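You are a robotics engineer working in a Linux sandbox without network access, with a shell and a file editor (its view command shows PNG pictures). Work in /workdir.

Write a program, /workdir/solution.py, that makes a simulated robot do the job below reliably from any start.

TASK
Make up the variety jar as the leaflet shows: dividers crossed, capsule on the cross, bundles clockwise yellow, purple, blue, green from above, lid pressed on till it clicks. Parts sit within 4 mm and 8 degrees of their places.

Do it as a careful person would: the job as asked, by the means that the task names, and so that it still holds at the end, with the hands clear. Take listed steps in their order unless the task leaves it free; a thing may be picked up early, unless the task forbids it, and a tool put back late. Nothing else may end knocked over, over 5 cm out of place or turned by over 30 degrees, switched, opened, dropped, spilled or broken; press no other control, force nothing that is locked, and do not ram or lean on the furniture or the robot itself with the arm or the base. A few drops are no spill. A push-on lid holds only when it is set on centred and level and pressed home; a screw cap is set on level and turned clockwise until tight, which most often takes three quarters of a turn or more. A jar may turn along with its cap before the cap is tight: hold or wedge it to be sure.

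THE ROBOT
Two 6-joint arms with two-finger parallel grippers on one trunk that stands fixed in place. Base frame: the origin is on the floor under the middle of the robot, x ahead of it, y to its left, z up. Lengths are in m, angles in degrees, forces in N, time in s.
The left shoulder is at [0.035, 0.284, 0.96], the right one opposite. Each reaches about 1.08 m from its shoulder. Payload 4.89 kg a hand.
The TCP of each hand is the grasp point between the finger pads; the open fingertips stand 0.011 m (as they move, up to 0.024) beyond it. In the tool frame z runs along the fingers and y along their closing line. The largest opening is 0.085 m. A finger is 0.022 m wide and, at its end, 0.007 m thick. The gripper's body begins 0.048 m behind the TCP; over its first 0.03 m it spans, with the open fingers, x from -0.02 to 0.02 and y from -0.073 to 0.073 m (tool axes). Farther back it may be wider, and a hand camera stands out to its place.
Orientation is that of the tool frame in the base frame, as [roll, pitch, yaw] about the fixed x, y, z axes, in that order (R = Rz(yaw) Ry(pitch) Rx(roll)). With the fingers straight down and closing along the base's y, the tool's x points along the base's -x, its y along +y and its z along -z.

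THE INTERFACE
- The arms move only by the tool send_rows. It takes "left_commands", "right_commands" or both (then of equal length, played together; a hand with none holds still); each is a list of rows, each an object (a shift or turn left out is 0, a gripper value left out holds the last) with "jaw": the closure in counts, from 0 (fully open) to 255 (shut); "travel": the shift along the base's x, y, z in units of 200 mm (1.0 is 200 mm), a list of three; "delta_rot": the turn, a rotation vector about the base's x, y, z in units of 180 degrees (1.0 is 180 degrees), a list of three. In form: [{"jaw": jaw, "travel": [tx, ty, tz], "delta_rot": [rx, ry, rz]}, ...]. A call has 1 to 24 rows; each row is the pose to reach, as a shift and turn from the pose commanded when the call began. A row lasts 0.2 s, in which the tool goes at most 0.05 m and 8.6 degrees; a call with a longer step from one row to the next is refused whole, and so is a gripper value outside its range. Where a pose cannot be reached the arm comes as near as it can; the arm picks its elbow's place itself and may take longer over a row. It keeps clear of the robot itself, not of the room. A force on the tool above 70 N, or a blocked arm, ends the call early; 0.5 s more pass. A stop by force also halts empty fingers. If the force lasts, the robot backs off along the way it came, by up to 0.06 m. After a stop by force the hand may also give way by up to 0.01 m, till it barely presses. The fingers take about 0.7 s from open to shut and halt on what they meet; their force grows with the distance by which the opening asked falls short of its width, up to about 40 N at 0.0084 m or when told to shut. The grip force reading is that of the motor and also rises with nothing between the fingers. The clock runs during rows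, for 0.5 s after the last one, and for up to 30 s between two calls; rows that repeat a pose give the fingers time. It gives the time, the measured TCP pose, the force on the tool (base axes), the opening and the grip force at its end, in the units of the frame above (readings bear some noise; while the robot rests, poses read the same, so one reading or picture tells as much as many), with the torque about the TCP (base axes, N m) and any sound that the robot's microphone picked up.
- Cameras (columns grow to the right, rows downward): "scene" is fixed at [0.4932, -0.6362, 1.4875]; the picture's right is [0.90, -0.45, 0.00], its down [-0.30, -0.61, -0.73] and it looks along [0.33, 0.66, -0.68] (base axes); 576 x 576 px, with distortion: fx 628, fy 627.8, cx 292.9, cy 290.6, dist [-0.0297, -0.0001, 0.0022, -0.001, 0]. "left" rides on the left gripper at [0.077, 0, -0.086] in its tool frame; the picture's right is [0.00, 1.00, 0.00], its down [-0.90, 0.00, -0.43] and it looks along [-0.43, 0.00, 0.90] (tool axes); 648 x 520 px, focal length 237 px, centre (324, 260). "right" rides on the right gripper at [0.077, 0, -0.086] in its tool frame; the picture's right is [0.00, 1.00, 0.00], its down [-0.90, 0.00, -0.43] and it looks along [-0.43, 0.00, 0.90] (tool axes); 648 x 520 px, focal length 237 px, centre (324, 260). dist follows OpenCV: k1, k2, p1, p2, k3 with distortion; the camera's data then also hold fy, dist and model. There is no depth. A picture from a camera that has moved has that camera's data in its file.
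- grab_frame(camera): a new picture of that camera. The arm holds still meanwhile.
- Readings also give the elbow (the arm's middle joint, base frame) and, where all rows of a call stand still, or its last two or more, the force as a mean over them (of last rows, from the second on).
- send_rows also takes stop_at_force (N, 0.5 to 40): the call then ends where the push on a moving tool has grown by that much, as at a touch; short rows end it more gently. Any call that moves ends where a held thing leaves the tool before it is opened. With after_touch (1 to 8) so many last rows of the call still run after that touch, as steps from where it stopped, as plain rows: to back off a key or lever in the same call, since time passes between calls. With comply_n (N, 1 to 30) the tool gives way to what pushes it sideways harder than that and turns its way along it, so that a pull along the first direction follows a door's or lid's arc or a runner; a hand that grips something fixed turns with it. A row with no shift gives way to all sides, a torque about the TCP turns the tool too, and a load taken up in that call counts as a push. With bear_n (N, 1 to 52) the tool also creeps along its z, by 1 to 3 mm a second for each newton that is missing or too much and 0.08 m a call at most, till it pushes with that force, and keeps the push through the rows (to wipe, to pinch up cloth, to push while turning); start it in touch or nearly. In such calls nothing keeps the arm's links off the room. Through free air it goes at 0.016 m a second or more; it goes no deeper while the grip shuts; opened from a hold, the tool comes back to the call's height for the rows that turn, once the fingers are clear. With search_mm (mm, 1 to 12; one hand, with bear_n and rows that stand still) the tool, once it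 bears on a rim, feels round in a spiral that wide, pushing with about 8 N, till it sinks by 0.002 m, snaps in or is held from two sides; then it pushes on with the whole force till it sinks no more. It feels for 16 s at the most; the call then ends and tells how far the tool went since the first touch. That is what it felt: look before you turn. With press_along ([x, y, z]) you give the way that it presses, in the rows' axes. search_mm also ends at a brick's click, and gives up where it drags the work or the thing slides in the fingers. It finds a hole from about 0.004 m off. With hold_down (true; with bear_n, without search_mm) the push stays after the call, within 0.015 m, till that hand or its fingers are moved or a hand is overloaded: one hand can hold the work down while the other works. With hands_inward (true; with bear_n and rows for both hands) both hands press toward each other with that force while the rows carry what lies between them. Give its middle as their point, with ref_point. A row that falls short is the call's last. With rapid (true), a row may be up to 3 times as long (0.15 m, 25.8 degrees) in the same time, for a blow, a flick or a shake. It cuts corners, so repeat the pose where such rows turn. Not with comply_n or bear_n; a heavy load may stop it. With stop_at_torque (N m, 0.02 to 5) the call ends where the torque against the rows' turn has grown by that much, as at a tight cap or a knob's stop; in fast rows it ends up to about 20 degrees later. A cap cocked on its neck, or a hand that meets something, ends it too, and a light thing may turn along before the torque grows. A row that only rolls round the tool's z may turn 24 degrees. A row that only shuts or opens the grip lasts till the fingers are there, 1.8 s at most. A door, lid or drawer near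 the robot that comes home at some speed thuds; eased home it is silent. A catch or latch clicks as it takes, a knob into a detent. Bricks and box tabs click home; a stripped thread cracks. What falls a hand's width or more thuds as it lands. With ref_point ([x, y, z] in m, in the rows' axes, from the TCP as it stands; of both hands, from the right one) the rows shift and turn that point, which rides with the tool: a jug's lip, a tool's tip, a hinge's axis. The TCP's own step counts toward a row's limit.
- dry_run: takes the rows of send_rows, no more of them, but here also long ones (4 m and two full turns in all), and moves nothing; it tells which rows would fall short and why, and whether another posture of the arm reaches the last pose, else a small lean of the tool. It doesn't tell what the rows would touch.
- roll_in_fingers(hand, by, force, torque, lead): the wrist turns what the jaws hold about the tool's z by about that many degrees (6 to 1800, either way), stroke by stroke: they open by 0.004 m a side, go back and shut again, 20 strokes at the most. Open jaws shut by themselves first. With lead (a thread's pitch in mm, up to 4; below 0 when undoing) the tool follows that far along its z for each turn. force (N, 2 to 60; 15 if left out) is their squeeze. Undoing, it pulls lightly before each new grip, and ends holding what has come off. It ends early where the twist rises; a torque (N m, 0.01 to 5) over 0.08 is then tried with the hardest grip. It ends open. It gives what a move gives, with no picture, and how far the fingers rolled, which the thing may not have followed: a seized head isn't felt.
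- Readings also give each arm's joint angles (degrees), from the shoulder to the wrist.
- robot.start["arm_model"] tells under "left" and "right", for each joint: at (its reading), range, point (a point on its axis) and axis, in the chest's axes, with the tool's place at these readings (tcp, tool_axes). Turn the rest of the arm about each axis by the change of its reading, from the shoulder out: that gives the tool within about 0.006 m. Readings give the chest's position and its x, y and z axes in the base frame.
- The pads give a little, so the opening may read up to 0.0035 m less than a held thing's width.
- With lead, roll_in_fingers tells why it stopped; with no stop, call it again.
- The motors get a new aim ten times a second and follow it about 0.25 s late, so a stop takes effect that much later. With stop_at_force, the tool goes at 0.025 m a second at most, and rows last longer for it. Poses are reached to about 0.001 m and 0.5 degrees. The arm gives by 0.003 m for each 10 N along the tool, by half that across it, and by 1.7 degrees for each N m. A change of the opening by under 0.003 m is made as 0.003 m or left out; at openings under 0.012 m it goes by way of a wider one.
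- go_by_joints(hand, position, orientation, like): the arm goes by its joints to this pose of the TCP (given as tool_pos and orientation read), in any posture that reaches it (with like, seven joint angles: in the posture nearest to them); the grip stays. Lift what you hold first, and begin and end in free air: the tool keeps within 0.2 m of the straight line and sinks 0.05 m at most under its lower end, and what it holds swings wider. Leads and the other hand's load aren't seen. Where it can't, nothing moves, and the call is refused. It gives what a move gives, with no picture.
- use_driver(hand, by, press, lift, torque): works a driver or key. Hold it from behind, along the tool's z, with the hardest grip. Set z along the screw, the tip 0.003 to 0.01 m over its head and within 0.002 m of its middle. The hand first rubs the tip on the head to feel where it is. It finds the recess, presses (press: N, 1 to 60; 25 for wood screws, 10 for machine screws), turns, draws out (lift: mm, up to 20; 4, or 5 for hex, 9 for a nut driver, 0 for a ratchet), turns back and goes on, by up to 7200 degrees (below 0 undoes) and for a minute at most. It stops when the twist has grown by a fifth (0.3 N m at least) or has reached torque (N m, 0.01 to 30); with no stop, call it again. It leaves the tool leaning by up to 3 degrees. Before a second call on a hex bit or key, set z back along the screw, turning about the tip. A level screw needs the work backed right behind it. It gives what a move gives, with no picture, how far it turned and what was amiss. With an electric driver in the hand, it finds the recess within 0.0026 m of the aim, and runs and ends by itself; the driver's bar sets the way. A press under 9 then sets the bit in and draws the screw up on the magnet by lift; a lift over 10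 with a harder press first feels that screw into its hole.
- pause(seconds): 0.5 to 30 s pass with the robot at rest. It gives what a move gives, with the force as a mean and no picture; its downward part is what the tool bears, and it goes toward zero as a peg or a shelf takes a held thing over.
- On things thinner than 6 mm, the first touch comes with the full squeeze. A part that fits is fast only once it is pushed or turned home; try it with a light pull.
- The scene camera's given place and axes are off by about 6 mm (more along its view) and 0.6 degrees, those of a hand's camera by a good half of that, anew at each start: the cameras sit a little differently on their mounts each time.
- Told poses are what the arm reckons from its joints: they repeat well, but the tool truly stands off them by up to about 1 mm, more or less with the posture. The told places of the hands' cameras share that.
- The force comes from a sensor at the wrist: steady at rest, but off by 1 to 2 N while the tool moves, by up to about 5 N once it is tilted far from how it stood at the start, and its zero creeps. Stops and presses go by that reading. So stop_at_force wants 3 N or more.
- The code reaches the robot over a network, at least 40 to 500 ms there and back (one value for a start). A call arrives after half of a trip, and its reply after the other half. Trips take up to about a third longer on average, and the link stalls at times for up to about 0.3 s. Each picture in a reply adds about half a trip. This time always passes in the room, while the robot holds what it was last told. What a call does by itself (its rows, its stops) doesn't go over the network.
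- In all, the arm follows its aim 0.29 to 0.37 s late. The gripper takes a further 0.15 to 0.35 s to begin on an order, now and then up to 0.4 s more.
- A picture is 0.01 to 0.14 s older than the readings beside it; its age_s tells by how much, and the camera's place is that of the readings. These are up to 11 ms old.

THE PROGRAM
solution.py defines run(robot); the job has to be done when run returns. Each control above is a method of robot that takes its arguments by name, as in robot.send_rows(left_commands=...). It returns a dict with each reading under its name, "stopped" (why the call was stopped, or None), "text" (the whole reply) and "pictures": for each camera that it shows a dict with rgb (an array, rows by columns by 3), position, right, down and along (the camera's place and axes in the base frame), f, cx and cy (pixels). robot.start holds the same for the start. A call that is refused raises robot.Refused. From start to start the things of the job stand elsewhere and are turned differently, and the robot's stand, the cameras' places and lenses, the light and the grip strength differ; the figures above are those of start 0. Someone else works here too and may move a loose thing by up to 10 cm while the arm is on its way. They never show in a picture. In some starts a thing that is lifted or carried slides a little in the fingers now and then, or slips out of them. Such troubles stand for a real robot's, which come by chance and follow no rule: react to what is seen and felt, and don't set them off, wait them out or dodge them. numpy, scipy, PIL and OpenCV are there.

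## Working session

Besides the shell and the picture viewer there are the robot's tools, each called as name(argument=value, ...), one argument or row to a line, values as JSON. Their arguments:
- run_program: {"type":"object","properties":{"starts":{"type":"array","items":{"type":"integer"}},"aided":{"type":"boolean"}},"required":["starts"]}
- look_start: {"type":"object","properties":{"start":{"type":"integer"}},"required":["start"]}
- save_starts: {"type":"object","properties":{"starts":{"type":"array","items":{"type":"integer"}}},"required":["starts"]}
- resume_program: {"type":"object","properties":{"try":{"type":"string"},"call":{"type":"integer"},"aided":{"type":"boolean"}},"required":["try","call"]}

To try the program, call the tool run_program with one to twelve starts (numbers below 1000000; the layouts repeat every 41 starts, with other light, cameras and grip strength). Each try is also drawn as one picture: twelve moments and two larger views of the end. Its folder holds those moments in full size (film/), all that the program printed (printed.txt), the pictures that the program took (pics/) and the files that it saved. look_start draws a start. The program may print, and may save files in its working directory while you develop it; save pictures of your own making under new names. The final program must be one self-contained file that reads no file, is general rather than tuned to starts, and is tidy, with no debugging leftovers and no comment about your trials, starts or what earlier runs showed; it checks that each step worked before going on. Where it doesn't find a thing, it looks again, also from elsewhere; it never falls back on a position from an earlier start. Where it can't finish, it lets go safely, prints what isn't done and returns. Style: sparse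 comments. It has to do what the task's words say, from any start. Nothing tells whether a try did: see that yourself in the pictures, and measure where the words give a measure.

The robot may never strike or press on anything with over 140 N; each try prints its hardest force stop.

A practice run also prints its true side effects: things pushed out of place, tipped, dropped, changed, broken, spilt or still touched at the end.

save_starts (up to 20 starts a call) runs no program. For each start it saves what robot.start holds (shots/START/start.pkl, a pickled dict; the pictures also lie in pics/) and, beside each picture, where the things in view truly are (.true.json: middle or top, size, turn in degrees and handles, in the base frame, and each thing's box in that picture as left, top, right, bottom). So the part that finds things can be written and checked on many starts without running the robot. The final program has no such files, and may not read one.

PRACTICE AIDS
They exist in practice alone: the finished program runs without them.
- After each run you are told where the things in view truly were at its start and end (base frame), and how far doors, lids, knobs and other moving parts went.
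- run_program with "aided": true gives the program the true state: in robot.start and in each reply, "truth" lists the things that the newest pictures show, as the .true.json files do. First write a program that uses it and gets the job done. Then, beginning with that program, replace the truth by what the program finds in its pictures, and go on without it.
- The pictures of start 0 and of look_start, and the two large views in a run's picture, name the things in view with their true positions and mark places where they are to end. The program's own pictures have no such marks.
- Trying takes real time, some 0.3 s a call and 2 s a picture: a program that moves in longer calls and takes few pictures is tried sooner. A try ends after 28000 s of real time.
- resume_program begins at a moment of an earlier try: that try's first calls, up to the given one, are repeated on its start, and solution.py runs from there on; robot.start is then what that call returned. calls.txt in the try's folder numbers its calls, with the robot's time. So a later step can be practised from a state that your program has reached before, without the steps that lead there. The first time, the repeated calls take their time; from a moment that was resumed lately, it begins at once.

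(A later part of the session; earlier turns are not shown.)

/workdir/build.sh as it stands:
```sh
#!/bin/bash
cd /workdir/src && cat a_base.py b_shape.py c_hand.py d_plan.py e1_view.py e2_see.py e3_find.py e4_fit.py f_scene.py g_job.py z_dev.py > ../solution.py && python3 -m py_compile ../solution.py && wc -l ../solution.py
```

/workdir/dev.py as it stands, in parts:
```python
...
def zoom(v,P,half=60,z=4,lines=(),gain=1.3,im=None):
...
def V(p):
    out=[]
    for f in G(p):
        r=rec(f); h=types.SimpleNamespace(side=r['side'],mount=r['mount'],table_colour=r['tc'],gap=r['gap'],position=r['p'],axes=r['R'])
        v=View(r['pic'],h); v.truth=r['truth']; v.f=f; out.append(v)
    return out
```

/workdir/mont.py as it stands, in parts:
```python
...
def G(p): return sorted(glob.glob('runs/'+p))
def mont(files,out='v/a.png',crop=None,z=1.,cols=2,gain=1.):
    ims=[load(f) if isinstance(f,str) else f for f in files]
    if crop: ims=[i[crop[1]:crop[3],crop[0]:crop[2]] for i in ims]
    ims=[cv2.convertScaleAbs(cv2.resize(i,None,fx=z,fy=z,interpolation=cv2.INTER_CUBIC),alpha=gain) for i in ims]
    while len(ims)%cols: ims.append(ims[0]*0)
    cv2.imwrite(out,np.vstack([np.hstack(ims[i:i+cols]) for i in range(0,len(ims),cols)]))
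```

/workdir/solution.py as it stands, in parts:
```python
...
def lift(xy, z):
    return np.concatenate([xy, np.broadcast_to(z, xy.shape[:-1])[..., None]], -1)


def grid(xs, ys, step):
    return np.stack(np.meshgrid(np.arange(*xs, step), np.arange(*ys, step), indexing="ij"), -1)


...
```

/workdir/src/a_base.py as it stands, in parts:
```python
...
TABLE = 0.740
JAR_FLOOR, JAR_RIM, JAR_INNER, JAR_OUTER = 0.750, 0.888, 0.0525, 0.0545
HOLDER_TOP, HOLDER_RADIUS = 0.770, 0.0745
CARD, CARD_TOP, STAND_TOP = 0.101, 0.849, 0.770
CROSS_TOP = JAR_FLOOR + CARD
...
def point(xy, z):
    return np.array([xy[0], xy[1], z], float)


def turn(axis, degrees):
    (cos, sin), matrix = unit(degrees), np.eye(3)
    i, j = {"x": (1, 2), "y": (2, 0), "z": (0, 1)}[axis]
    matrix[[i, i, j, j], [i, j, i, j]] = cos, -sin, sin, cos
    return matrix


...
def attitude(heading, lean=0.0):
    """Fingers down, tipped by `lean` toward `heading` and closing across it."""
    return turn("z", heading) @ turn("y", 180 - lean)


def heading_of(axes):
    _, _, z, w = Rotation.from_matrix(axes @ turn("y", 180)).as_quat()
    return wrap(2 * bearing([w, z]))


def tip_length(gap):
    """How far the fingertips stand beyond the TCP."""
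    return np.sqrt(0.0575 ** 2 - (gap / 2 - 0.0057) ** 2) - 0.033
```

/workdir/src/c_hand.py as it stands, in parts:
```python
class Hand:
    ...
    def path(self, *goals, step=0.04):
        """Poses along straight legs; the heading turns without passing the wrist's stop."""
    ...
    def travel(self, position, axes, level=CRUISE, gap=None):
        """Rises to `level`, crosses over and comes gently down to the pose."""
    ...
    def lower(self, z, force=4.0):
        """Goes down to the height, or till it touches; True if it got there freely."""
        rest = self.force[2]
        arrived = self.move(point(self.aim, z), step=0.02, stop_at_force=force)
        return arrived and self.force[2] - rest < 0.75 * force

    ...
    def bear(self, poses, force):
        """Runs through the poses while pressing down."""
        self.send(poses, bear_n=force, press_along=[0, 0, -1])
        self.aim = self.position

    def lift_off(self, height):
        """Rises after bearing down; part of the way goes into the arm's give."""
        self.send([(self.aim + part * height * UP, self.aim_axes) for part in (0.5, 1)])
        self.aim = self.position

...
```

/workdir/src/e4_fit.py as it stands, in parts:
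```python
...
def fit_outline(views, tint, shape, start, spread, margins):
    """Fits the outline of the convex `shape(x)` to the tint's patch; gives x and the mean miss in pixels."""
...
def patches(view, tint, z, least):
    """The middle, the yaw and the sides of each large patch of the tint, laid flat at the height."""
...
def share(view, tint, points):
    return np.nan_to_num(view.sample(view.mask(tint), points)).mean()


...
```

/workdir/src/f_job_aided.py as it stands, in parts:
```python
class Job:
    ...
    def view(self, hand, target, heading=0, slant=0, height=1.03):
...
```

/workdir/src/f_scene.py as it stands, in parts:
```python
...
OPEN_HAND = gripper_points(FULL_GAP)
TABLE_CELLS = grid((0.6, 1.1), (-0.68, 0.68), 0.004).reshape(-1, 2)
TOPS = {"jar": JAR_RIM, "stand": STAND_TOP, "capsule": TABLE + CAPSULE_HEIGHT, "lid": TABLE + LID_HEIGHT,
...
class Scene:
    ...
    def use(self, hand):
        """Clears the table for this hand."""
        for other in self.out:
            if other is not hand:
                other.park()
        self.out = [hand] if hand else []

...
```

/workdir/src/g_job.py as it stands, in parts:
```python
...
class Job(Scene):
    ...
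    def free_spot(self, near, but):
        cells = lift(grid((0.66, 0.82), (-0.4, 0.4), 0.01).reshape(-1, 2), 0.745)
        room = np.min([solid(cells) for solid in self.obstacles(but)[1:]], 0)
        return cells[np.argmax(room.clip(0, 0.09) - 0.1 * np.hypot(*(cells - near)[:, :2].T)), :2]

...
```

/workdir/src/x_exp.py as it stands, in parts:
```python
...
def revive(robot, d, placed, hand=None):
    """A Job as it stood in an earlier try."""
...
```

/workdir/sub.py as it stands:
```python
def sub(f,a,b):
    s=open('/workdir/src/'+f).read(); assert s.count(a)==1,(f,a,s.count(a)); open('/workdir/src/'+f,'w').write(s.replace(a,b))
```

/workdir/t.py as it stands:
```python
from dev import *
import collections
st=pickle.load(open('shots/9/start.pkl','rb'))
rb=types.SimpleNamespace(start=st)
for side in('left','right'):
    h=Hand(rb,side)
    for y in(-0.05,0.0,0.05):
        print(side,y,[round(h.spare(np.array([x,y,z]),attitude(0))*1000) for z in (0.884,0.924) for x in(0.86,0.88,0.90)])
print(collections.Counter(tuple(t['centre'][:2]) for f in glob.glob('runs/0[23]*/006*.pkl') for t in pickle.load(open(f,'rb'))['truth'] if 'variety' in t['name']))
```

```bash
cd /workdir && cat /tmp/t.py; cat dev.py; cat mont.py; cat xb.sh; cat src/x_exp.py; cat src/x_drop.py; ls runs/070_start20; ls shots | head -60
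```

```text
import sys; sys.path.insert(0,'/workdir')
from dev import *
print(cv2.__version__)
for d in ['060_start91','060_start96','060_start60','070_start21','070_start27','069_start97','060_start89']:
    vs=V(d+'/*survey*')[:4]; tc=V(d+'/*cal*')
    jar=[t for v in vs for t in v.truth if 'variety' in t['name']][0]['centre']
    out=[]
    for v in vs:
        v.hand.table_colour=v.table_colour()
        cells=lift(grid((0.45,0.8),(-0.03,0.03),0.002)+[0,v.eye[1]],TABLE)
        sat=np.log(v.rgb[...,0]+2)-np.log(v.rgb[...,2]+2)
        p=np.nanmedian(v.sample(sat,cells),1); g=p[3:]-p[:-3]
        k=np.nanargmax(g); out.append((round(float(cells[k,0,0]+0.003),3),round(float(g[k]),2)))
    print(d,jar,out)
import json,pickle,glob,sys,os,types,warnings
warnings.simplefilter('ignore')
from mont import *
for f in ['a_base','b_shape','c_hand','d_plan','e1_view']+[x for x in ['e2_see','e3_find','e4_fit'] if os.path.exists('src/'+x+'.py')]:
    exec(open('src/'+f+'.py').read())
def shot(s,c):
    st=pickle.load(open(f'shots/{s}/start.pkl','rb'))
    return st['pictures'][c], json.load(open(f'shots/{s}/pics/000_{c}.true.json'))['things']
class Run:
    def __init__(s,d):
        s.d=d; s.hands={k:types.SimpleNamespace(side=k,mount=np.zeros(6),table_colour=None) for k in ('left','right')}
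        for k,h in s.hands.items():
            v=s.views(k+'_survey')
            if v: h.table_colour=np.median([x.table_colour() for x in v],0)
    def views(s,tag):
        out=[]
        for f in G(f'{s.d}/*{tag}*.pkl'):
            r=rec(f); h=s.hands[r['side']]; h.gap,h.position,h.axes=r['gap'],r['p'],r['R']
            v=View(r['pic'],h); v.truth=r['truth']; v.f=f; out.append(v)
        return out
    def truth(s,name,tag='survey'):
        out=[]
        for f in G(f'{s.d}/*{tag}*.pkl'):
            for t in rec(f)['truth'] or []:
                if name in t['name'] and not any(np.linalg.norm(np.subtract(t['centre'],o['centre']))<0.004 for o in out): out.append(t)
        return out
D20=[f'020_start{k}' for k in (1,4,5,6,8,10,12,13)]
PAL=dict(yellow=(0,255,255),green=(0,255,0),blue=(255,100,0),purple=(255,0,160),orange=(0,128,255),pink=(200,150,255),lid=(0,0,200),wood=(90,130,130),white=(255,255,255))
def classes(v):
    out=np.zeros(v.rgb.shape,np.float32); best=np.zeros(v.rgb.shape[:2])
    for k,c in PAL.items():
        m=np.nan_to_num(v.mask(k)); w=m>best
        out[w]=(m[...,None]*np.array(c))[w]; best=np.maximum(best,m)
    out[np.isnan(v.blind)]=v.rgb[np.isnan(v.blind)][:,::-1]*.7+(40,0,0)
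    return out.astype(np.uint8)
def bgr(v): return np.ascontiguousarray(v.rgb[...,::-1]).astype(np.uint8)
def crun(d):
    r=Run(d); jar=np.array(r.truth('variety','cal')[0]['centre'][:2]); r.jar={}
    f=f'v/cal_{d}.pkl'
    if not os.path.exists(f):
        pickle.dump({s:calibrate(r.views(s+'_cal'),jar) for s in ('left','right')},open(f,'wb'))
    for s,(m,c) in pickle.load(open(f,'rb')).items(): r.hands[s].mount=m; r.jar[s]=c
    return r
def zoom(v,P,half=60,z=4,lines=(),gain=1.3,im=None):
    c=v.pixels(P); x0,y0=int(c[0])-half,int(c[1])-half
    im=bgr(v) if im is None else im
    M=np.array([[z,0,-x0*z+(z-1)/2],[0,z,-y0*z+(z-1)/2]],float)
    o=cv2.convertScaleAbs(cv2.warpAffine(im,M,(2*half*z,2*half*z),flags=cv2.INTER_CUBIC),alpha=gain)
    for L in lines:
        q=(v.pixels(L)@M[:,:2].T+M[:,2])
        cv2.polylines(o,[np.round(q*16).astype(np.int32)],True,(0,255,0),1,cv2.LINE_AA,4)
    return o
np.set_printoptions(precision=2,suppress=True,linewidth=200)
def hull3(v,P):
    px=v.pixels(P); return P[cv2.convexHull(px.astype(np.float32),returnPoints=False)[:,0]]
def colour(v,t):
    return max(QUARTERS,key=lambda c:np.nansum(v.sample(v.mask(c),rings((.007,.76),(.007,.83),(.007,.84))+point(t['centre'],0))))
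def target(v):
    name=v.f.split('_')[-1][:-4]
    key={'capsule':'capsule','lid':'copper lid'}.get(name,'bundle')
    t=min([t for t in v.truth if key in t['name']],key=lambda t:np.linalg.norm(point(t['centre'],t['foot_top_z'][1])-v.tool))
    if name in QUARTERS: name=max(QUARTERS,key=lambda c:np.nansum(v.sample(v.mask(c),rings((.007,.02),(.007,.085),(.007,.095))+point(t['centre'],t['foot_top_z'][0]))))
    return name,point(t['centre'],t['foot_top_z'][0]),t
def V(p):
    out=[]
    for f in G(p):
        r=rec(f); h=types.SimpleNamespace(side=r['side'],mount=r['mount'],table_colour=r['tc'],gap=r['gap'],position=r['p'],axes=r['R'])
        v=View(r['pic'],h); v.truth=r['truth']; v.f=f; out.append(v)
    return out
import cv2,pickle,numpy as np,sys,glob
def rec(f):
    d=pickle.load(open(f,'rb'))
    if 'png' in d['pic']: d['pic']['rgb']=cv2.imdecode(d['pic']['png'],1)
    return d
def load(f):
    if f.endswith('.pkl'): return cv2.cvtColor(rec(f)['pic']['rgb'],cv2.COLOR_RGB2BGR)
    return cv2.imread(f)
def G(p): return sorted(glob.glob('runs/'+p))
def mont(files,out='v/a.png',crop=None,z=1.,cols=2,gain=1.):
    ims=[load(f) if isinstance(f,str) else f for f in files]
    if crop: ims=[i[crop[1]:crop[3],crop[0]:crop[2]] for i in ims]
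    ims=[cv2.convertScaleAbs(cv2.resize(i,None,fx=z,fy=z,interpolation=cv2.INTER_CUBIC),alpha=gain) for i in ims]
    while len(ims)%cols: ims.append(ims[0]*0)
    cv2.imwrite(out,np.vstack([np.hstack(ims[i:i+cols]) for i in range(0,len(ims),cols)]))
#!/bin/bash
cd /workdir && ./build.sh >/dev/null && cat src/x_exp.py - >> solution.py
def mk(robot, side):
    if "arm_model" not in robot.start:
        robot.start["arm_model"] = {"left": {"point": [[0.06, 0.42, 0]]}, "right": {"point": [[0.06, -0.42, 0]]}}
    return Hand(robot, side)
def tr(robot, cam="left", names=("slotted", "stand")):
    T = robot.grab_frame(camera=cam)["truth"]
    return [(t["name"][-4:], np.round(np.array(t["centre"]) * 1000).astype(int).tolist(), t["tilt"], t["yaw"]) for t in T if any(n in t["name"] for n in names)]

def revive(robot, d, placed, hand=None):
    """A Job as it stood in an earlier try."""
    import glob, pickle, types
    st = pickle.load(open("/workdir/shots/0/start.pkl", "rb"))
    robot.start.setdefault("arm_model", st["arm_model"])
    job = Job(robot)
    recs = [pickle.load(open(f, "rb")) for f in sorted(glob.glob(f"/workdir/runs/{d}/*.pkl"))]
    for r in recs:
        h = job.hands[r["side"] == "right"]
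        if r["mount"].any(): h.mount = r["mount"]
        if r["tc"] is not None: h.table_colour = r["tc"]
    job.jar = job.holder = np.array([t for r in recs for t in r["truth"] if "variety" in t["name"]][0]["centre"][:2])
    job.placed = list(placed)
    return job

def bundles_in(job, hand):
    T = job.robot.grab_frame(camera=hand.side)["truth"]
    out = []
    for t in T:
        e = np.array(t["centre"][:2]) - job.jar0
        if "small bundle" in t["name"] and np.hypot(*e) < 0.05:
            out.append((tuple(np.sign(e).astype(int).tolist()), np.round((e - 0.022 * np.sign(e)) * 1000).astype(int).tolist(), round(t["centre"][2] * 1000), t["tilt"]))
    return out
def four(robot, d):
    job = revive(robot, d, [FIRST, SECOND, "capsule"]); job.jar0 = job.jar.copy()
    job.survey()
    for c in QUARTERS:
        job.cur = QUARTERS[c]
        job.place(c, partial(job.bundle, c))
    print("\nEND", [b[1] for b in bundles_in(job, job.out[0])])

# Practice only: lets a part go on its way, as a slip would.
def arm_drop(job, victim, lo=0.0, hi=1.0):
    seed = int(job.robot.start["pictures"]["scene"]["rgb"].astype(np.int64).sum() % 100000)
    rng = np.random.default_rng(seed)
    frac, state = rng.uniform(lo, hi), {"done": False, "name": None}
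    send, take = Hand.send, job.take
    def take2(name, *a, **k):
        r = take(name, *a, **k); state["name"] = name; state["from"] = r[0].hand.position[:2].copy(); return r
    job.take = take2
    def send2(hand, poses, gap=None, **options):
        if hand.held and not state["done"] and state["name"] == victim:
            total = np.linalg.norm(job.jar - state["from"])
            for k, (p, r) in enumerate(poses):
                if np.linalg.norm(p[:2] - state["from"]) > min(frac * total, total - 0.012) or k == len(poses) - 1 and np.linalg.norm(p[:2] - job.jar) < 0.03:
                    state["done"] = True
                    jaw = int(255 * (1 - (hand.gap + 0.006) / FULL_GAP))
                    rows = [{"travel": ((p - hand.aim) / 0.2).tolist(), "delta_rot": (Rotation.from_matrix(r @ hand.aim_axes.T).as_rotvec() / np.pi).tolist(),
                             **({"jaw": jaw} if i >= k - 1 else {})} for i, (p, r) in enumerate(poses[:k + 2])]
                    job.robot.send_rows(**{hand.side + "_commands": rows})
                    reply = job.robot.send_rows(**{hand.side + "_commands": [{"jaw": jaw}] * 3})
                    reply = job.robot.send_rows(**{hand.side + "_commands": [{"jaw": 255}]})
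                    hand.read(reply); hand.aim, hand.aim_axes, hand.held = hand.position, hand.axes, 0.0
                    print("DROP %.2f" % frac, end="; ")
                    raise Trouble("it slipped out of the fingers")
        return send(hand, poses, gap, **options)
    Hand.send = send2
    return state

def steps_of(job):
    return {FIRST: job.first_divider, SECOND: job.second_divider, "capsule": job.capsule,
            **{colour: partial(job.bundle, colour) for colour in QUARTERS}, "lid": job.lid}

def show(job, key):
    T = {}
    for cam in ("left", "right", "scene"):
        for t in job.robot.grab_frame(camera=cam)["truth"]:
            if key in t["name"]: T[tuple(t["centre"])] = t
    print([(np.round(np.array(t["centre"]) * 1000).astype(int).tolist(), t["tilt"], t["yaw"]) for t in T.values()])
001_left_survey.pkl
002_left_survey.pkl
003_right_survey.pkl
004_right_survey.pkl
005_right_cal.pkl
006_right_cal.pkl
007_right_cal.pkl
008_right_cal.pkl
009_right_cal.pkl
010_left_cal.pkl
011_left_cal.pkl
012_left_cal.pkl
013_left_cal.pkl
014_left_cal.pkl
015_left_stand.pkl
016_left_stand.pkl
017_left_inside.pkl
018_left_stand.pkl
019_left_pre_slot-up.pkl
020_left_pre_slot-up.pkl
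021_left_grip_slot-up.pkl
022_left_over.pkl
023_left_inside.pkl
024_left_stand.pkl
025_left_pre_slot-down.pkl
026_left_pre_slot-down.pkl
027_left_grip_slot-down.pkl
028_left_over.pkl
029_left_inside.pkl
030_right_top_capsule.pkl
031_left_top_capsule.pkl
032_left_pre_capsule.pkl
033_left_pre_capsule.pkl
034_left_grip_capsule.pkl
035_left_near_capsule.pkl
036_left_inside.pkl
037_left_inside.pkl
038_right_inside.pkl
039_right_top_purple.pkl
040_right_pre_purple.pkl
041_right_pre_purple.pkl
042_right_grip_purple.pkl
043_right_over.pkl
044_right_inside.pkl
045_right_inside.pkl
046_right_top_blue.pkl
047_right_pre_blue.pkl
048_right_pre_blue.pkl
049_right_grip_blue.pkl
050_right_over.pkl
051_right_inside.pkl
052_right_inside.pkl
053_right_top_green.pkl
054_right_pre_green.pkl
055_right_pre_green.pkl
056_right_grip_green.pkl
057_right_over.pkl
058_right_inside.pkl
059_right_inside.pkl
060_right_top_yellow.pkl
061_right_pre_yellow.pkl
062_right_pre_yellow.pkl
063_right_grip_yellow.pkl
064_right_over.pkl
065_right_inside.pkl
066_right_inside.pkl
067_left_inside.pkl
068_left_top_lid.pkl
069_left_pre_lid.pkl
070_left_pre_lid.pkl
071_left_grip_lid.pkl
072_left_over.pkl
073_left_inside.pkl
calls.txt
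film
film.png
pics
printed.txt
solution.py
0
1
10
11
12
13
14
15
16
17
18
19
2
3
4
5
6
7
8
9
```

```bash
cd /workdir && sed -i "s#/\*cal\*#/*_cal*#" /tmp/t.py && python3 /tmp/t.py; python3 - <<'EOF'
import sys; sys.path.insert(0,'/workdir')
from dev import *
fs=[G(d+'/*survey*')[1] for d in ['060_start91','060_start96','060_start60','070_start21','070_start27','069_start97']]
mont(fs,cols=3,z=0.8)
EOF
```

```text
4.12.0
060_start91 [0.875, -0.02, 0.817] [(0.673, 0.23), (0.671, 0.23), (0.675, 0.23), (0.675, 0.24)]
060_start96 [0.825, -0.02, 0.817] [(0.757, 0.49), (0.627, 0.23), (0.631, 0.23), (0.629, 0.21)]
060_start60 [0.825, 0.08, 0.817] [(0.623, 0.26), (0.623, 0.25), (0.623, 0.28), (0.623, 0.25)]
070_start21 [0.825, 0.08, 0.817] [(0.627, 0.25), (0.627, 0.25), (0.625, 0.24), (0.625, 0.22)]
070_start27 [0.775, 0.03, 0.817] [(0.705, 1.27), (0.577, 0.27), (0.785, 0.01), (0.569, 0.24)]
069_start97 [0.775, 0.13, 0.817] [(0.579, 0.13), (0.749, 0.67), (0.577, 0.06), (0.573, 0.25)]
060_start89 [0.775, -0.07, 0.817] [(0.659, 0.02), (0.573, 0.27), (0.581, 0.06), (0.773, 0.52)]
```

View /workdir/v/a.png

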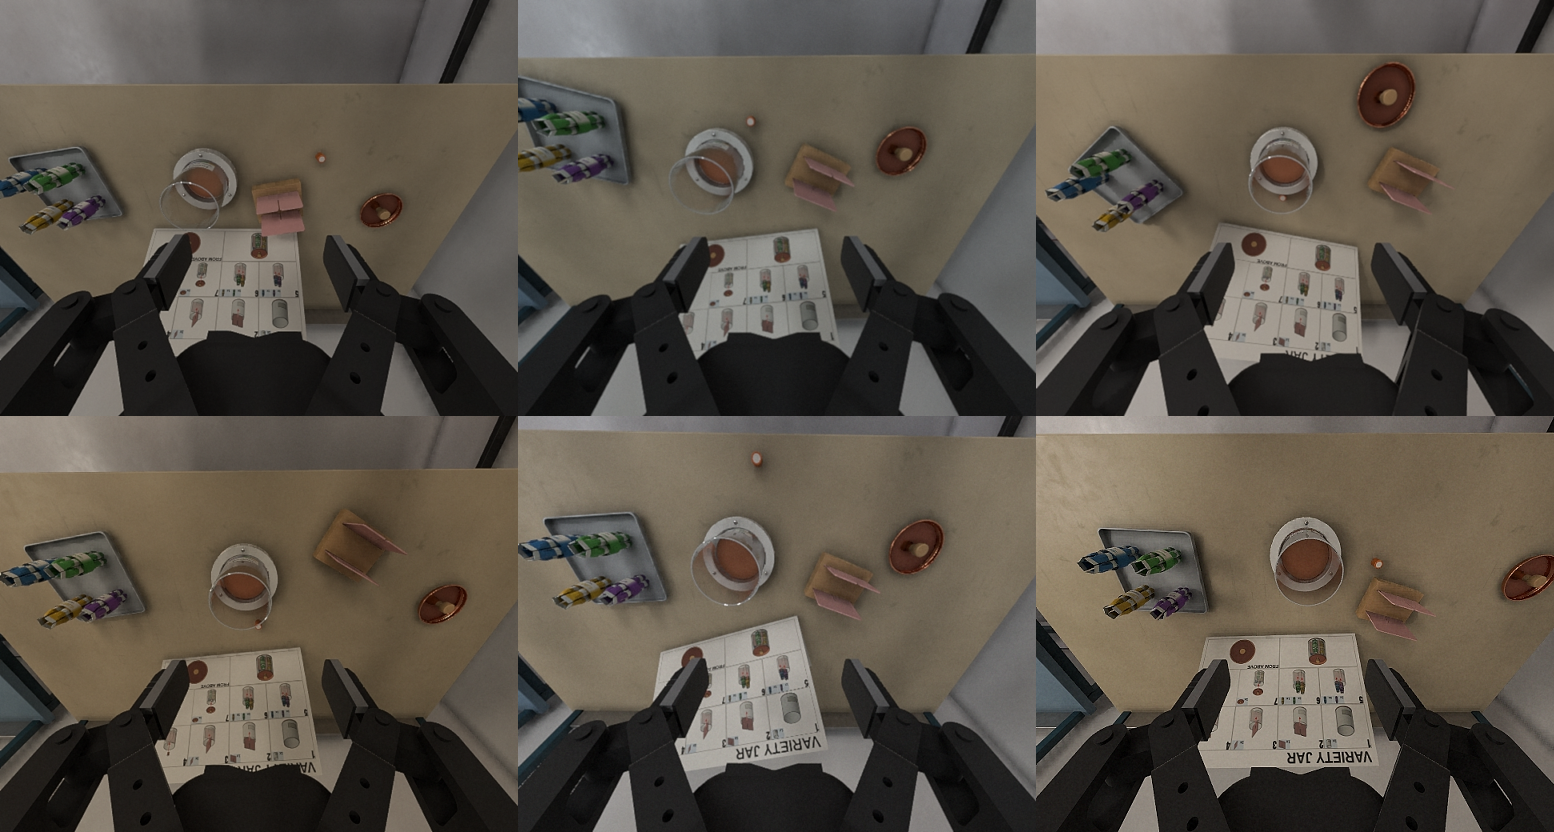

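```bash
cd /workdir && python3 - <<'EOF'
from sub import sub
sub('src/a_base.py','''HOLDER_TOP, HOLDER_RADIUS = 0.770, 0.0745
''','''HOLDER_TOP, HOLDER_RADIUS, JAR_SETBACK = 0.770, 0.0745, 0.2
''')
sub('src/g_job.py','''        cells = lift(grid((0.66, 0.82), (-0.4, 0.4), 0.01).reshape(-1, 2), 0.745)''','''        cells = lift(grid((self.jar[0] - JAR_SETBACK + 0.06, 0.82), (-0.4, 0.4), 0.01).reshape(-1, 2), 0.745)''')
sub('src/f_scene.py','TABLE_CELLS = grid((0.6, 1.1)','TABLE_CELLS = grid((0.58, 1.1)')
EOF
for s in 130 131 132 133 134 135 136 137 138 139 140 141; do echo -n "$s: "; tail -1 runs/073_start$s/calls.txt | cut -c1-100; tail -c 400 runs/073_start$s/printed.txt | tail -2; done; cat runs/075_start0/printed.txt | tail -20; tail -30 runs/073_start130/solution.py
```

```text
130: 61 124.6 s grab_frame
DROP 0.08; it slipped out of the fingers
[([674, 188, 809], 37, -80.0), ([701, 200, 798], 176, -81.0)]
131: 61 124.5 s grab_frame
DROP 0.35; it slipped out of the fingers
[([764, 218, 761], 66, -6.0), ([832, 306, 798], 176, -87.0)]
132: 61 130.6 s grab_frame
DROP 0.22; it slipped out of the fingers
[([822, 132, 741], 90, -80.0), ([959, 164, 798], 180, -79.0)]
133: 63 143.7 s grab_frame
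DROP 0.47; it slipped out of the fingers
[([808, 184, 782], 40, -25.0), ([891, 231, 798], 177, -88.0)]
134: 63 139.2 s grab_frame
DROP 0.19; it slipped out of the fingers
[([737, 133, 741], 90, -63.0), ([864, 213, 798], 177, -78.0)]
135: 63 127.0 s grab_frame
DROP 0.30; it slipped out of the fingers
[([733, 270, 759], 111, -106.0), ([851, 289, 798], 177, -109.0)]
136: 62 128.8 s grab_frame
DROP 0.78; it slipped out of the fingers
[([759, -60, 889], 90, 120.0), ([704, 97, 798], 177, -83.0)]
137: 63 130.0 s grab_frame
DROP 0.95; it slipped out of the fingers
[([808, -21, 889], 90, -43.0), ([874, 197, 798], 178, -114.0)]
138: 64 152.9 s grab_frame
DROP 0.62; it slipped out of the fingers
[([758, 338, 753], 104, -153.0), ([912, 332, 798], 178, -107.0)]
139: 64 149.3 s grab_frame
DROP 0.85; it slipped out of the fingers
[([800, 89, 889], 90, 113.0), ([768, 233, 798], 177, -68.0)]
140: 63 146.7 s grab_frame
DROP 0.24; it slipped out of the fingers
[([714, 56, 757], 109, -92.0), ([831, 74, 798], 178, -92.0)]
141: 61 153.5 s grab_frame
DROP 0.53; it slipped out of the fingers
[([796, 190, 771], 90, 23.0), ([873, 254, 798], 177, -52.0)]
{'left': [[-170.0, 170.0], [-95.0, 112.0], [0.0, 0.0], [2.0, 164.0], [-66.0, 273.0], [-170.0, 170.0], [-175.0, 175.0]]}
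{'stopped': None, 'text': 'left hand would fall short: row 2, 3, 4 (row 2: joint 4 at its end (1 is at the shoulder); short by 0.002 m and 8.0 degrees; another posture of the arm reaches the last pose)', 'left hand would fall short': 'row 2, 3, 4 (row 2: joint 4 at its end (1 is at the shoulder); short by 0.002 m and 8.0 degrees; another posture of the arm reaches the last pose)', 'truth': [{'name': 'slotted divider', 'centre': [0.807, 0.26, 0.798], 'size': [0.101, 0.002, 0.101], 'yaw': -68.0, 'tilt': 2, 'foot_top_z': [0.748, 0.849]}, {'name': 'slotted divider', 'centre': [0.862, 0.282, 0.798], 'size': [0.101, 0.002, 0.101], 'yaw': -68.0, 'tilt': 178, 'foot_top_z': [0.748, 0.849]}, {'name': 'drying capsule', 'centre': [0.799, -0.052, 0.752], 'size': [0.018, 0.018, 0.024], 'yaw': 126.0, 'tilt': 0, 'foot_top_z': [0.74, 0.764]}, {'name': 'small bundle', 'centre': [0.85, -0.297, 0.799], 'size': [0.038, 0.038, 0.11], 'yaw': -73.0, 'tilt': 0, 'foot_top_z': [0.744, 0.854]}, {'name': 'small bundle', 'centre': [0.726, -0.267, 0.799], 'size': [0.038, 0.038, 0.11], 'yaw': -61.0, 'tilt': 0, 'foot_top_z': [0.744, 0.854]}, {'name': 'small bundle', 'centre': [0.773, -0.344, 0.799], 'size': [0.038, 0.038, 0.11], 'yaw': -49.0, 'tilt': 0, 'foot_top_z': [0.744, 0.854]}, {'name': 'small bundle', 'centre': [0.803, -0.22, 0.799], 'size': [0.038, 0.038, 0.11], 'yaw': -37.0, 'tilt': 0, 'foot_top_z': [0.744, 0.854]}, {'name': 'knobbed copper lid', 'centre': [0.754, 0.448, 0.757], 'size': [0.111, 0.111, 0.034], 'yaw': 8.0, 'tilt': 0, 'foot_top_z': [0.74, 0.774]}, {'name': 'bundle tray', 'centre': [0.788, -0.282, 0.748], 'size': [0.19, 0.19, 0.016], 'yaw': -58.0, 'tilt': 0, 'foot_top_z': [0.74, 0.756]}], 'pictures': {}}
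0.4 0 [('row 2, 3, 4 (', -1.0), ('row 2, 3, 4 (', -1.0), ('row 3, 4 (', -1.0), ('row 3, 4 (', -1.0)]
0.4 -30 [('row 3, 4 (', -1.0), ('row 3, 4 (', -1.0), ('row 3, 4 (', 0.51), ('row 3, 4 (', 0.51)]
0.4 30 [('row 3, 4 (', -1.0), ('row 3, 4 (', -1.0), ('every row is in reach', 0.46), ('every row is in reach', 0.46)]
0.2 0 [('row 3, 4 (', -1.0), ('row 3, 4 (', -1.0), ('every row is in reach', 0.44), ('every row is in reach', 0.44)]
0.2 -30 [('row 3, 4 (', -1.0), ('row 3, 4 (', -1.0), ('row 3 (', 0.47), ('row 3 (', 0.47)]
0.2 30 [('row 3, 4 (', -1.0), ('row 3, 4 (', -1.0), ('every row is in reach', 0.38), ('every row is in reach', 0.38)]
0.0 0 [('every row is in reach', 0.24), ('every row is in reach', 0.24), ('every row is in reach', 0.32), ('every row is in reach', 0.32)]
0.0 -30 [('row 3 (', -1.0), ('row 3 (', -1.0), ('every row is in reach', 0.37), ('every row is in reach', 0.37)]
0.0 30 [('row 2, 3, 4 (', 0.13), ('row 2, 3, 4 (', 0.13), ('every row is in reach', 0.26), ('every row is in reach', 0.26)]
-0.1 0 [('row 2, 3, 4 (', 0.16), ('row 2, 3, 4 (', 0.16), ('row 2, 3, 4 (', 0.24), ('row 2, 3, 4 (', 0.24)]
-0.1 -30 [('every row is in reach', 0.24), ('every row is in reach', 0.24), ('every row is in reach', 0.3), ('every row is in reach', 0.3)]
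-0.1 30 [('row 2, 3, 4 (', -1.0), ('row 2, 3, 4 (', 0.05), ('row 2, 3, 4 (', -1.0), ('row 2, 3, 4 (', 0.19)]
                    job.robot.send_rows(**{hand.side + "_commands": rows})
                    reply = job.robot.send_rows(**{hand.side + "_commands": [{"jaw": jaw}] * 3})
                    reply = job.robot.send_rows(**{hand.side + "_commands": [{"jaw": 255}]})
                    hand.read(reply); hand.aim, hand.aim_axes, hand.held = hand.position, hand.axes, 0.0
                    print("DROP %.2f" % frac, end="; ")
                    raise Trouble("it slipped out of the fingers")
        return send(hand, poses, gap, **options)
    Hand.send = send2
    return state

def steps_of(job):
    return {FIRST: job.first_divider, SECOND: job.second_divider, "capsule": job.capsule,
            **{colour: partial(job.bundle, colour) for colour in QUARTERS}, "lid": job.lid}

def show(job, key):
    T = {}
    for cam in ("left", "right", "scene"):
        for t in job.robot.grab_frame(camera=cam)["truth"]:
            if key in t["name"]: T[tuple(t["centre"])] = t
    print([(np.round(np.array(t["centre"]) * 1000).astype(int).tolist(), t["tilt"], t["yaw"]) for t in T.values()])
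def run(robot):
    job = Job(robot)
    job.calibrate()
    arm_drop(job, FIRST)
    try:
        job.find(FIRST); job.first_divider()
    except Trouble as t:
        print(t)
    job.survey()
    show(job, "slotted")Traceback (most recent call last):
  File "<stdin>", line 2, in <module>
  File "/workdir/sub.py", line 2, in sub
    s=open('/workdir/src/'+f).read(); assert s.count(a)==1,(f,a,s.count(a)); open('/workdir/src/'+f,'w').write(s.replace(a,b))
      ~~~~^^^^^^^^^^^^^^^^^^^
FileNotFoundError: [Errno 2] No such file or directory: '/workdir/src/src/a_base.py'
```

```bash
cd /workdir && python3 - <<'EOF'
from sub import sub
sub('a_base.py','''HOLDER_TOP, HOLDER_RADIUS = 0.770, 0.0745
''','''HOLDER_TOP, HOLDER_RADIUS, JAR_SETBACK = 0.770, 0.0745, 0.2
''')
sub('g_job.py','''        cells = lift(grid((0.66, 0.82), (-0.4, 0.4), 0.01).reshape(-1, 2), 0.745)''','''        cells = lift(grid((self.jar[0] - JAR_SETBACK + 0.06, 0.82), (-0.4, 0.4), 0.01).reshape(-1, 2), 0.745)''')
sub('f_scene.py','TABLE_CELLS = grid((0.6, 1.1)','TABLE_CELLS = grid((0.58, 1.1)')
EOF
python3 - <<'EOF'
import sys; sys.path.insert(0,'/workdir')
from dev import *
ims=[]
for s in range(130,142):
    vs=V(f'073_start{s}/*survey*')[-4:]
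    jar=[t for v in vs for t in v.truth if 'variety' in t['name']][0]['centre']
    c=[t for v in vs for t in v.truth if 'slotted' in t['name'] and t['tilt']<170][0]
    v=min(vs,key=lambda v:np.linalg.norm(v.eye-c['centre']))
    ims.append(zoom(v,np.array(c['centre']),half=90,z=2))
    print(s,jar,c['centre'],c['tilt'],c['yaw'])
mont(ims,cols=4)
EOF
```

```text
130 [0.775, -0.07, 0.817] [0.674, 0.188, 0.809] 37 -80.0
131 [0.775, 0.08, 0.817] [0.764, 0.218, 0.761] 66 -6.0
132 [0.875, -0.02, 0.817] [0.822, 0.132, 0.741] 90 -80.0
133 [0.775, 0.08, 0.817] [0.808, 0.184, 0.782] 40 -25.0
134 [0.775, -0.02, 0.817] [0.737, 0.133, 0.741] 90 -63.0
135 [0.775, 0.03, 0.817] [0.733, 0.27, 0.759] 111 -106.0
136 [0.775, -0.07, 0.817] [0.759, -0.06, 0.889] 90 120.0
137 [0.825, -0.021, 0.817] [0.808, -0.021, 0.889] 90 -43.0
138 [0.775, 0.13, 0.817] [0.758, 0.338, 0.753] 104 -153.0
139 [0.825, 0.08, 0.817] [0.8, 0.089, 0.889] 90 113.0
140 [0.775, -0.07, 0.817] [0.714, 0.056, 0.757] 109 -92.0
141 [0.825, 0.08, 0.817] [0.796, 0.19, 0.771] 90 23.0
```

View /workdir/v/a.png

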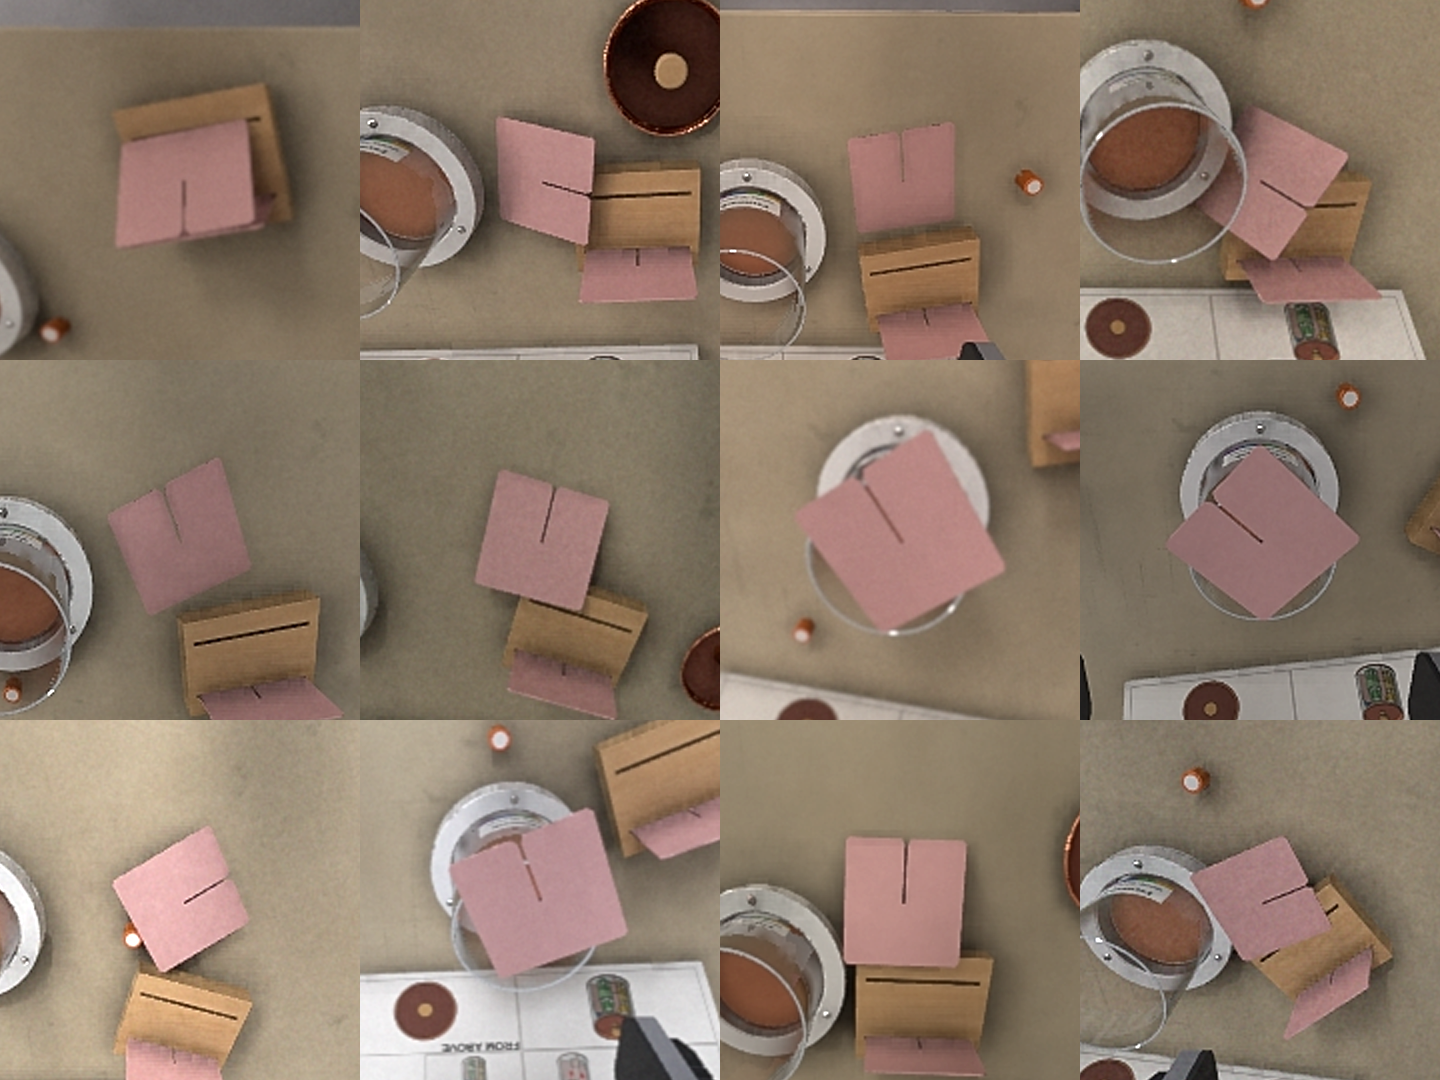

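```bash
cd /workdir && ./xb.sh <<'EOF'
def card(robot, cam="left"):
    T = robot.grab_frame(camera=cam)["truth"] + robot.grab_frame(camera="scene")["truth"]
    c = [t for t in T if "slotted" in t["name"] and 20 < t["tilt"] < 160]
    return (np.array(c[0]["centre"]), c[0]["tilt"], c[0]["yaw"]) if c else None
def run(robot):
    job = revive(robot, "073_start132", [])
    hand = job.hands[0]
    job.use(hand)
    c, _, yaw = card(robot); print(c, yaw)
    gap = 0.07
    hand.travel(point(c, 0.742 + tip_length(gap) + 0.01), attitude(0, 0), gap=gap)
    print(hand.lower(0.735 + tip_length(gap), 3), hand.position, hand.force)
    p = hand.aim.copy()
    hand.bear(hand.path((p + [-0.05, 0, 0], attitude(0)), step=0.01), 6); print(hand.position, hand.force, card(robot))
    p = hand.aim.copy()
    hand.bear(hand.path((p, attitude(45)), step=0.01), 6); print(hand.position, heading_of(hand.axes), hand.force, card(robot))
    p = hand.aim.copy()
    hand.bear(hand.path((p + [-0.0, 0.08, 0], attitude(0)), step=0.01), 6); print(hand.position, heading_of(hand.axes), hand.force, card(robot))
    hand.lift_off(0.02)
    print(card(robot))
EOF
```

```text
(no output)
```

resume_program(
  try="073_start132",
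  call=61,
  aided=true,
)

```text
start 132: the program ran to its end; ended at 159 s after 18 calls; force stops 0; side effects: none; picture: runs/076_start132/film.png
truly, at the start (base frame, m): slotted divider middle [0.905, 0.154, 0.798], turned -79.0 degrees; slotted divider middle [0.964, 0.165, 0.798], turned -79.0 degrees; drying capsule middle [0.819, 0.252, 0.752], turned 138.0 degrees; small bundle middle [0.95, -0.41, 0.799], turned -97.0 degrees; small bundle middle [0.849, -0.334, 0.799], turned -85.0 degrees; small bundle middle [0.861, -0.423, 0.799], turned -73.0 degrees; small bundle middle [0.938, -0.321, 0.799], turned -61.0 degrees; knobbed copper lid middle [0.967, 0.442, 0.757], turned -169.0 degrees; variety jar middle [0.875, -0.02, 0.817], turned -90.0 degrees; divider stand middle [0.934, 0.159, 0.755], turned -79.0 degrees
truly, at the end (base frame, m): slotted divider middle [0.771, 0.186, 0.741], turned -76.0 degrees; slotted divider middle [0.959, 0.164, 0.798], turned -79.0 degrees; drying capsule middle [0.819, 0.252, 0.752], turned 138.0 degrees; small bundle middle [0.95, -0.41, 0.799], turned -97.0 degrees; small bundle middle [0.849, -0.334, 0.799], turned -85.0 degrees; small bundle middle [0.861, -0.423, 0.799], turned -73.0 degrees; small bundle middle [0.938, -0.321, 0.799], turned -61.0 degrees; knobbed copper lid middle [0.967, 0.442, 0.757], turned -169.0 degrees; divider stand middle [0.932, 0.159, 0.755], turned -79.0 degrees; variety jar middle [0.875, -0.02, 0.817], turned -90.0 degrees; leaflet middle [1.13, 0.009, 0.873], turned -90.0 degrees
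[0.822 0.132 0.741] -80.0
False [0.822 0.132 0.758] [ 0.4 -0.5  1.8]
[0.773 0.133 0.758] [2.1 0.1 4.1] (array([0.787, 0.134, 0.741]), 90, -77.0)
[0.773 0.132 0.757] 44.69999999999999 [-0.2  0.6  7.4] (array([0.781, 0.135, 0.741]), 90, -54.0)
[0.772 0.211 0.757] 0.19877825308631714 [ 0.6 -3.1  7.2] (array([0.772, 0.185, 0.741]), 90, -76.0)
(array([0.771, 0.186, 0.741]), 90, -76.0)
```

```bash
cd /workdir && cat > /tmp/f1.py <<'EOF'
import sys,time; sys.path.insert(0,'/workdir')
from dev import *
SQUARE = lift(np.array([[sx*a, sy*b] for sx in (-1,1) for sy in (-1,1) for a,b in ((0.0505,0.047),(0.047,0.0505))]), 0.0)
def axes_of(x): return turn("x", x[3]) @ turn("y", x[4]) @ turn("z", x[5])
def fallen_cards(view):
    for middle, yaw, sides in patches(view, "pink", TABLE, 600):
        start = view.eye + (point(middle, TABLE) - view.eye) * min(1, CARD / sides[1])
        x, miss = fit_outline([view], "pink", lambda x: x[:3] + SQUARE @ axes_of(x).T, np.r_[start, 0, 0, yaw], np.array([0.02, 0.02, 0.02, 20, 20, 20]), (20, 8, 3))
        yield x, miss
for s in range(130,142):
    vs=V(f'073_start{s}/*survey*')[-4:]
    c=[t for v in vs for t in v.truth if 'slotted' in t['name'] and t['tilt']<170][0]
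    print(s,c['centre'],c['tilt'],c['yaw'])
    for v in vs:
        t=time.time()
        for x,miss in fallen_cards(v):
            A=axes_of(x)
            print('    ',np.round((x[:3]-c['centre'])*1000),'tilt %.0f'%np.degrees(np.arccos(abs(A[2,2]))),'miss %.2f'%miss,'dist %.2f'%np.linalg.norm(v.eye-x[:3]), 'share %.2f'%share(v,'pink',x[:3]+lift(grid((-.04,.041),(-.04,.041),.016),0.).reshape(-1,3)@A.T))
EOF
python3 /tmp/f1.py
```

```text
130 [0.674, 0.188, 0.809] 37 -80.0
     [-1. 10. 17.] tilt 55 miss 0.59 dist 0.38 share 1.00
     [ -1. -24.  42.] tilt 62 miss 1.03 dist 0.39 share 1.00
     [ -20. -109.   89.] tilt 55 miss 0.26 dist 0.48 share 0.31
     [ 2. -5. 18.] tilt 53 miss 0.42 dist 0.39 share 1.00
131 [0.764, 0.218, 0.761] 66 -6.0
     [ -0. -13.  40.] tilt 15 miss 2.63 dist 0.42 share 0.60
     [ 31.  69. 106.] tilt 30 miss 1.23 dist 0.36 share 0.66
     [ -8. -30.  51.] tilt 55 miss 1.37 dist 0.44 share 0.86
     [-22. -41. 166.] tilt 59 miss 0.30 dist 0.34 share 0.56
     [ -32. -132.  133.] tilt 51 miss 0.41 dist 0.50 share 0.61
     [-20. -94.  97.] tilt 46 miss 0.34 dist 0.55 share 0.63
     [-27. -66. 118.] tilt 75 miss 0.63 dist 0.34 share 0.78
     [ -4.   3. 139.] tilt 63 miss 0.17 dist 0.36 share 0.48
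132 [0.822, 0.132, 0.741] 90 -80.0
     [ 2. -2. -4.] tilt 1 miss 0.17 dist 0.52 share 1.00
     [101.  47. 138.] tilt 49 miss 0.63 dist 0.45 share 0.53
     [ 0.  0. -1.] tilt 1 miss 0.11 dist 0.50 share 1.00
     [117. -11. 144.] tilt 9 miss 0.61 dist 0.44 share 0.23
     [ 2.  5. -3.] tilt 1 miss 0.11 dist 0.66 share 1.00
     [-22. -93. 191.] tilt 64 miss 3.32 dist 0.46 share 0.02
     [ 1.  2. -4.] tilt 1 miss 0.10 dist 0.50 share 1.00
     [125.   4. 122.] tilt 22 miss 0.40 dist 0.45 share 0.43
133 [0.808, 0.184, 0.782] 40 -25.0
     [-88.  58. 239.] tilt 32 miss 1.99 dist 0.21 share 0.31
     [ -60. -117.  236.] tilt 51 miss 0.53 dist 0.22 share 0.38
     [-26. -98.  94.] tilt 40 miss 1.11 dist 0.52 share 0.81
     [ -43. -191.  201.] tilt 29 miss 0.48 dist 0.38 share 0.46
     [-58. -92. 208.] tilt 43 miss 1.53 dist 0.22 share 0.42
134 [0.737, 0.133, 0.741] 90 -63.0
     [ 2. -1. -3.] tilt 1 miss 0.14 dist 0.49 share 1.00
     [103.  84. 150.] tilt 52 miss 0.63 dist 0.38 share 0.41
     [ 1.  1. -3.] tilt 1 miss 0.16 dist 0.48 share 1.00
     [ 36.   8. 201.] tilt 35 miss 0.74 dist 0.32 share 0.43
     [ 2.  7. -8.] tilt 0 miss 0.15 dist 0.64 share 0.96
     [  45. -152.  237.] tilt 17 miss 1.47 dist 0.39 share 0.30
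     [ 1.  1. -2.] tilt 2 miss 0.16 dist 0.46 share 1.00
     [145.  89.  53.] tilt 34 miss 1.19 dist 0.49 share 0.90
135 [0.733, 0.27, 0.759] 111 -106.0
     [-1.  1.  3.] tilt 24 miss 0.20 dist 0.44 share 1.00
     [ 49.  10. 117.] tilt 36 miss 0.61 dist 0.35 share 0.47
     [ 0. -1.  2.] tilt 21 miss 0.25 dist 0.53 share 1.00
     [ -18. -210.  166.] tilt 28 miss 0.26 dist 0.46 share 0.43
     [ 1. -2.  5.] tilt 21 miss 0.18 dist 0.49 share 1.00
136 [0.759, -0.06, 0.889] 90 120.0
     [-69. 200.  30.] tilt 74 miss 1.93 dist 0.32 share 0.27
     [-0.  2. -3.] tilt 0 miss 0.29 dist 0.49 share 1.00
     [185. -79. -80.] tilt 29 miss 1.42 dist 0.66 share 0.40
     [-50. 162. -84.] tilt 77 miss 0.23 dist 0.41 share 0.96
     [ 2.  1. -0.] tilt 3 miss 0.24 dist 0.32 share 1.00
     [-50. -42.  86.] tilt 26 miss 0.92 dist 0.31 share 0.64
     [-24. -26.  41.] tilt 11 miss 1.21 dist 0.36 share 0.89
     [ 2.  2. -2.] tilt 2 miss 0.23 dist 0.33 share 1.00
137 [0.808, -0.021, 0.889] 90 -43.0
     [ 1. -0. -1.] tilt 1 miss 0.19 dist 0.48 share 1.00
     [  93.  204. -110.] tilt 25 miss 0.70 dist 0.52 share 0.97
     [-0.  1.  1.] tilt 1 miss 0.18 dist 0.34 share 1.00
     [-60. -51.  91.] tilt 31 miss 2.42 dist 0.34 share 0.56
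     [ 2.  2. -3.] tilt 1 miss 0.20 dist 0.35 share 1.00
     [ 54. 215. -54.] tilt 85 miss 2.37 dist 0.45 share 0.62
138 [0.758, 0.338, 0.753] 104 -153.0
     [1. 1. 1.] tilt 13 miss 0.22 dist 0.46 share 1.00
     [176.  -6.  41.] tilt 29 miss 0.91 dist 0.50 share 0.94
     [-0. -2.  4.] tilt 14 miss 0.18 dist 0.57 share 1.00
     [ 61. -83. 138.] tilt 46 miss 2.63 dist 0.44 share 0.16
     [ 1.  2. -1.] tilt 14 miss 0.19 dist 0.55 share 1.00
     [  17. -116.  198.] tilt 56 miss 0.10 dist 0.33 share 0.27
139 [0.8, 0.089, 0.889] 90 113.0
     [-67. 139.  30.] tilt 55 miss 0.74 dist 0.30 share 0.55
     [-9. 20. 13.] tilt 51 miss 1.03 dist 0.39 share 0.82
     [-74. -41. 121.] tilt 31 miss 4.13 dist 0.21 share 0.60
     [ 288.  -86. -229.] tilt 24 miss 2.16 dist 0.69 share 0.74
     [ -53. -114.   92.] tilt 13 miss 1.36 dist 0.37 share 0.81
     [-56.  32.  72.] tilt 43 miss 0.67 dist 0.26 share 0.58
     [-16.  -3.  37.] tilt 22 miss 0.97 dist 0.30 share 0.93
     [140. -62. -79.] tilt 38 miss 0.65 dist 0.48 share 0.36
140 [0.714, 0.056, 0.757] 109 -92.0
     [-7. 23. 59.] tilt 43 miss 1.00 dist 0.44 share 0.85
     [ 39.  49. 117.] tilt 14 miss 0.66 dist 0.40 share 0.45
     [-36. 242. -97.] tilt 27 miss 1.37 dist 0.62 share 0.38
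     [ 1. -1.  1.] tilt 15 miss 0.26 dist 0.44 share 1.00
     [ 60.  -8. 105.] tilt 39 miss 0.47 dist 0.36 share 0.42
     [-2.  6. -5.] tilt 22 miss 0.53 dist 0.58 share 1.00
     [ 62. -23.  87.] tilt 51 miss 0.67 dist 0.51 share 0.22
     [1. 0. 5.] tilt 21 miss 0.33 dist 0.44 share 1.00
     [ 64.   4. 101.] tilt 30 miss 0.58 dist 0.36 share 0.45
141 [0.796, 0.19, 0.771] 90 23.0
     [-14.   8.  41.] tilt 25 miss 1.22 dist 0.43 share 0.94
     [-12.  47. 120.] tilt 33 miss 0.43 dist 0.35 share 0.57
     [-2. -2. -7.] tilt 66 miss 1.04 dist 0.50 share 0.95
     [23. -8. 94.] tilt 47 miss 0.21 dist 0.42 share 0.66
     [-25. -85.  93.] tilt 26 miss 0.38 dist 0.54 share 0.66
     [  2. -54.  93.] tilt 30 miss 0.32 dist 0.58 share 0.53
     [  1.   2. -20.] tilt 48 miss 1.17 dist 0.49 share 1.00
     [21.  4. 90.] tilt 48 miss 0.20 dist 0.40 share 0.61
```

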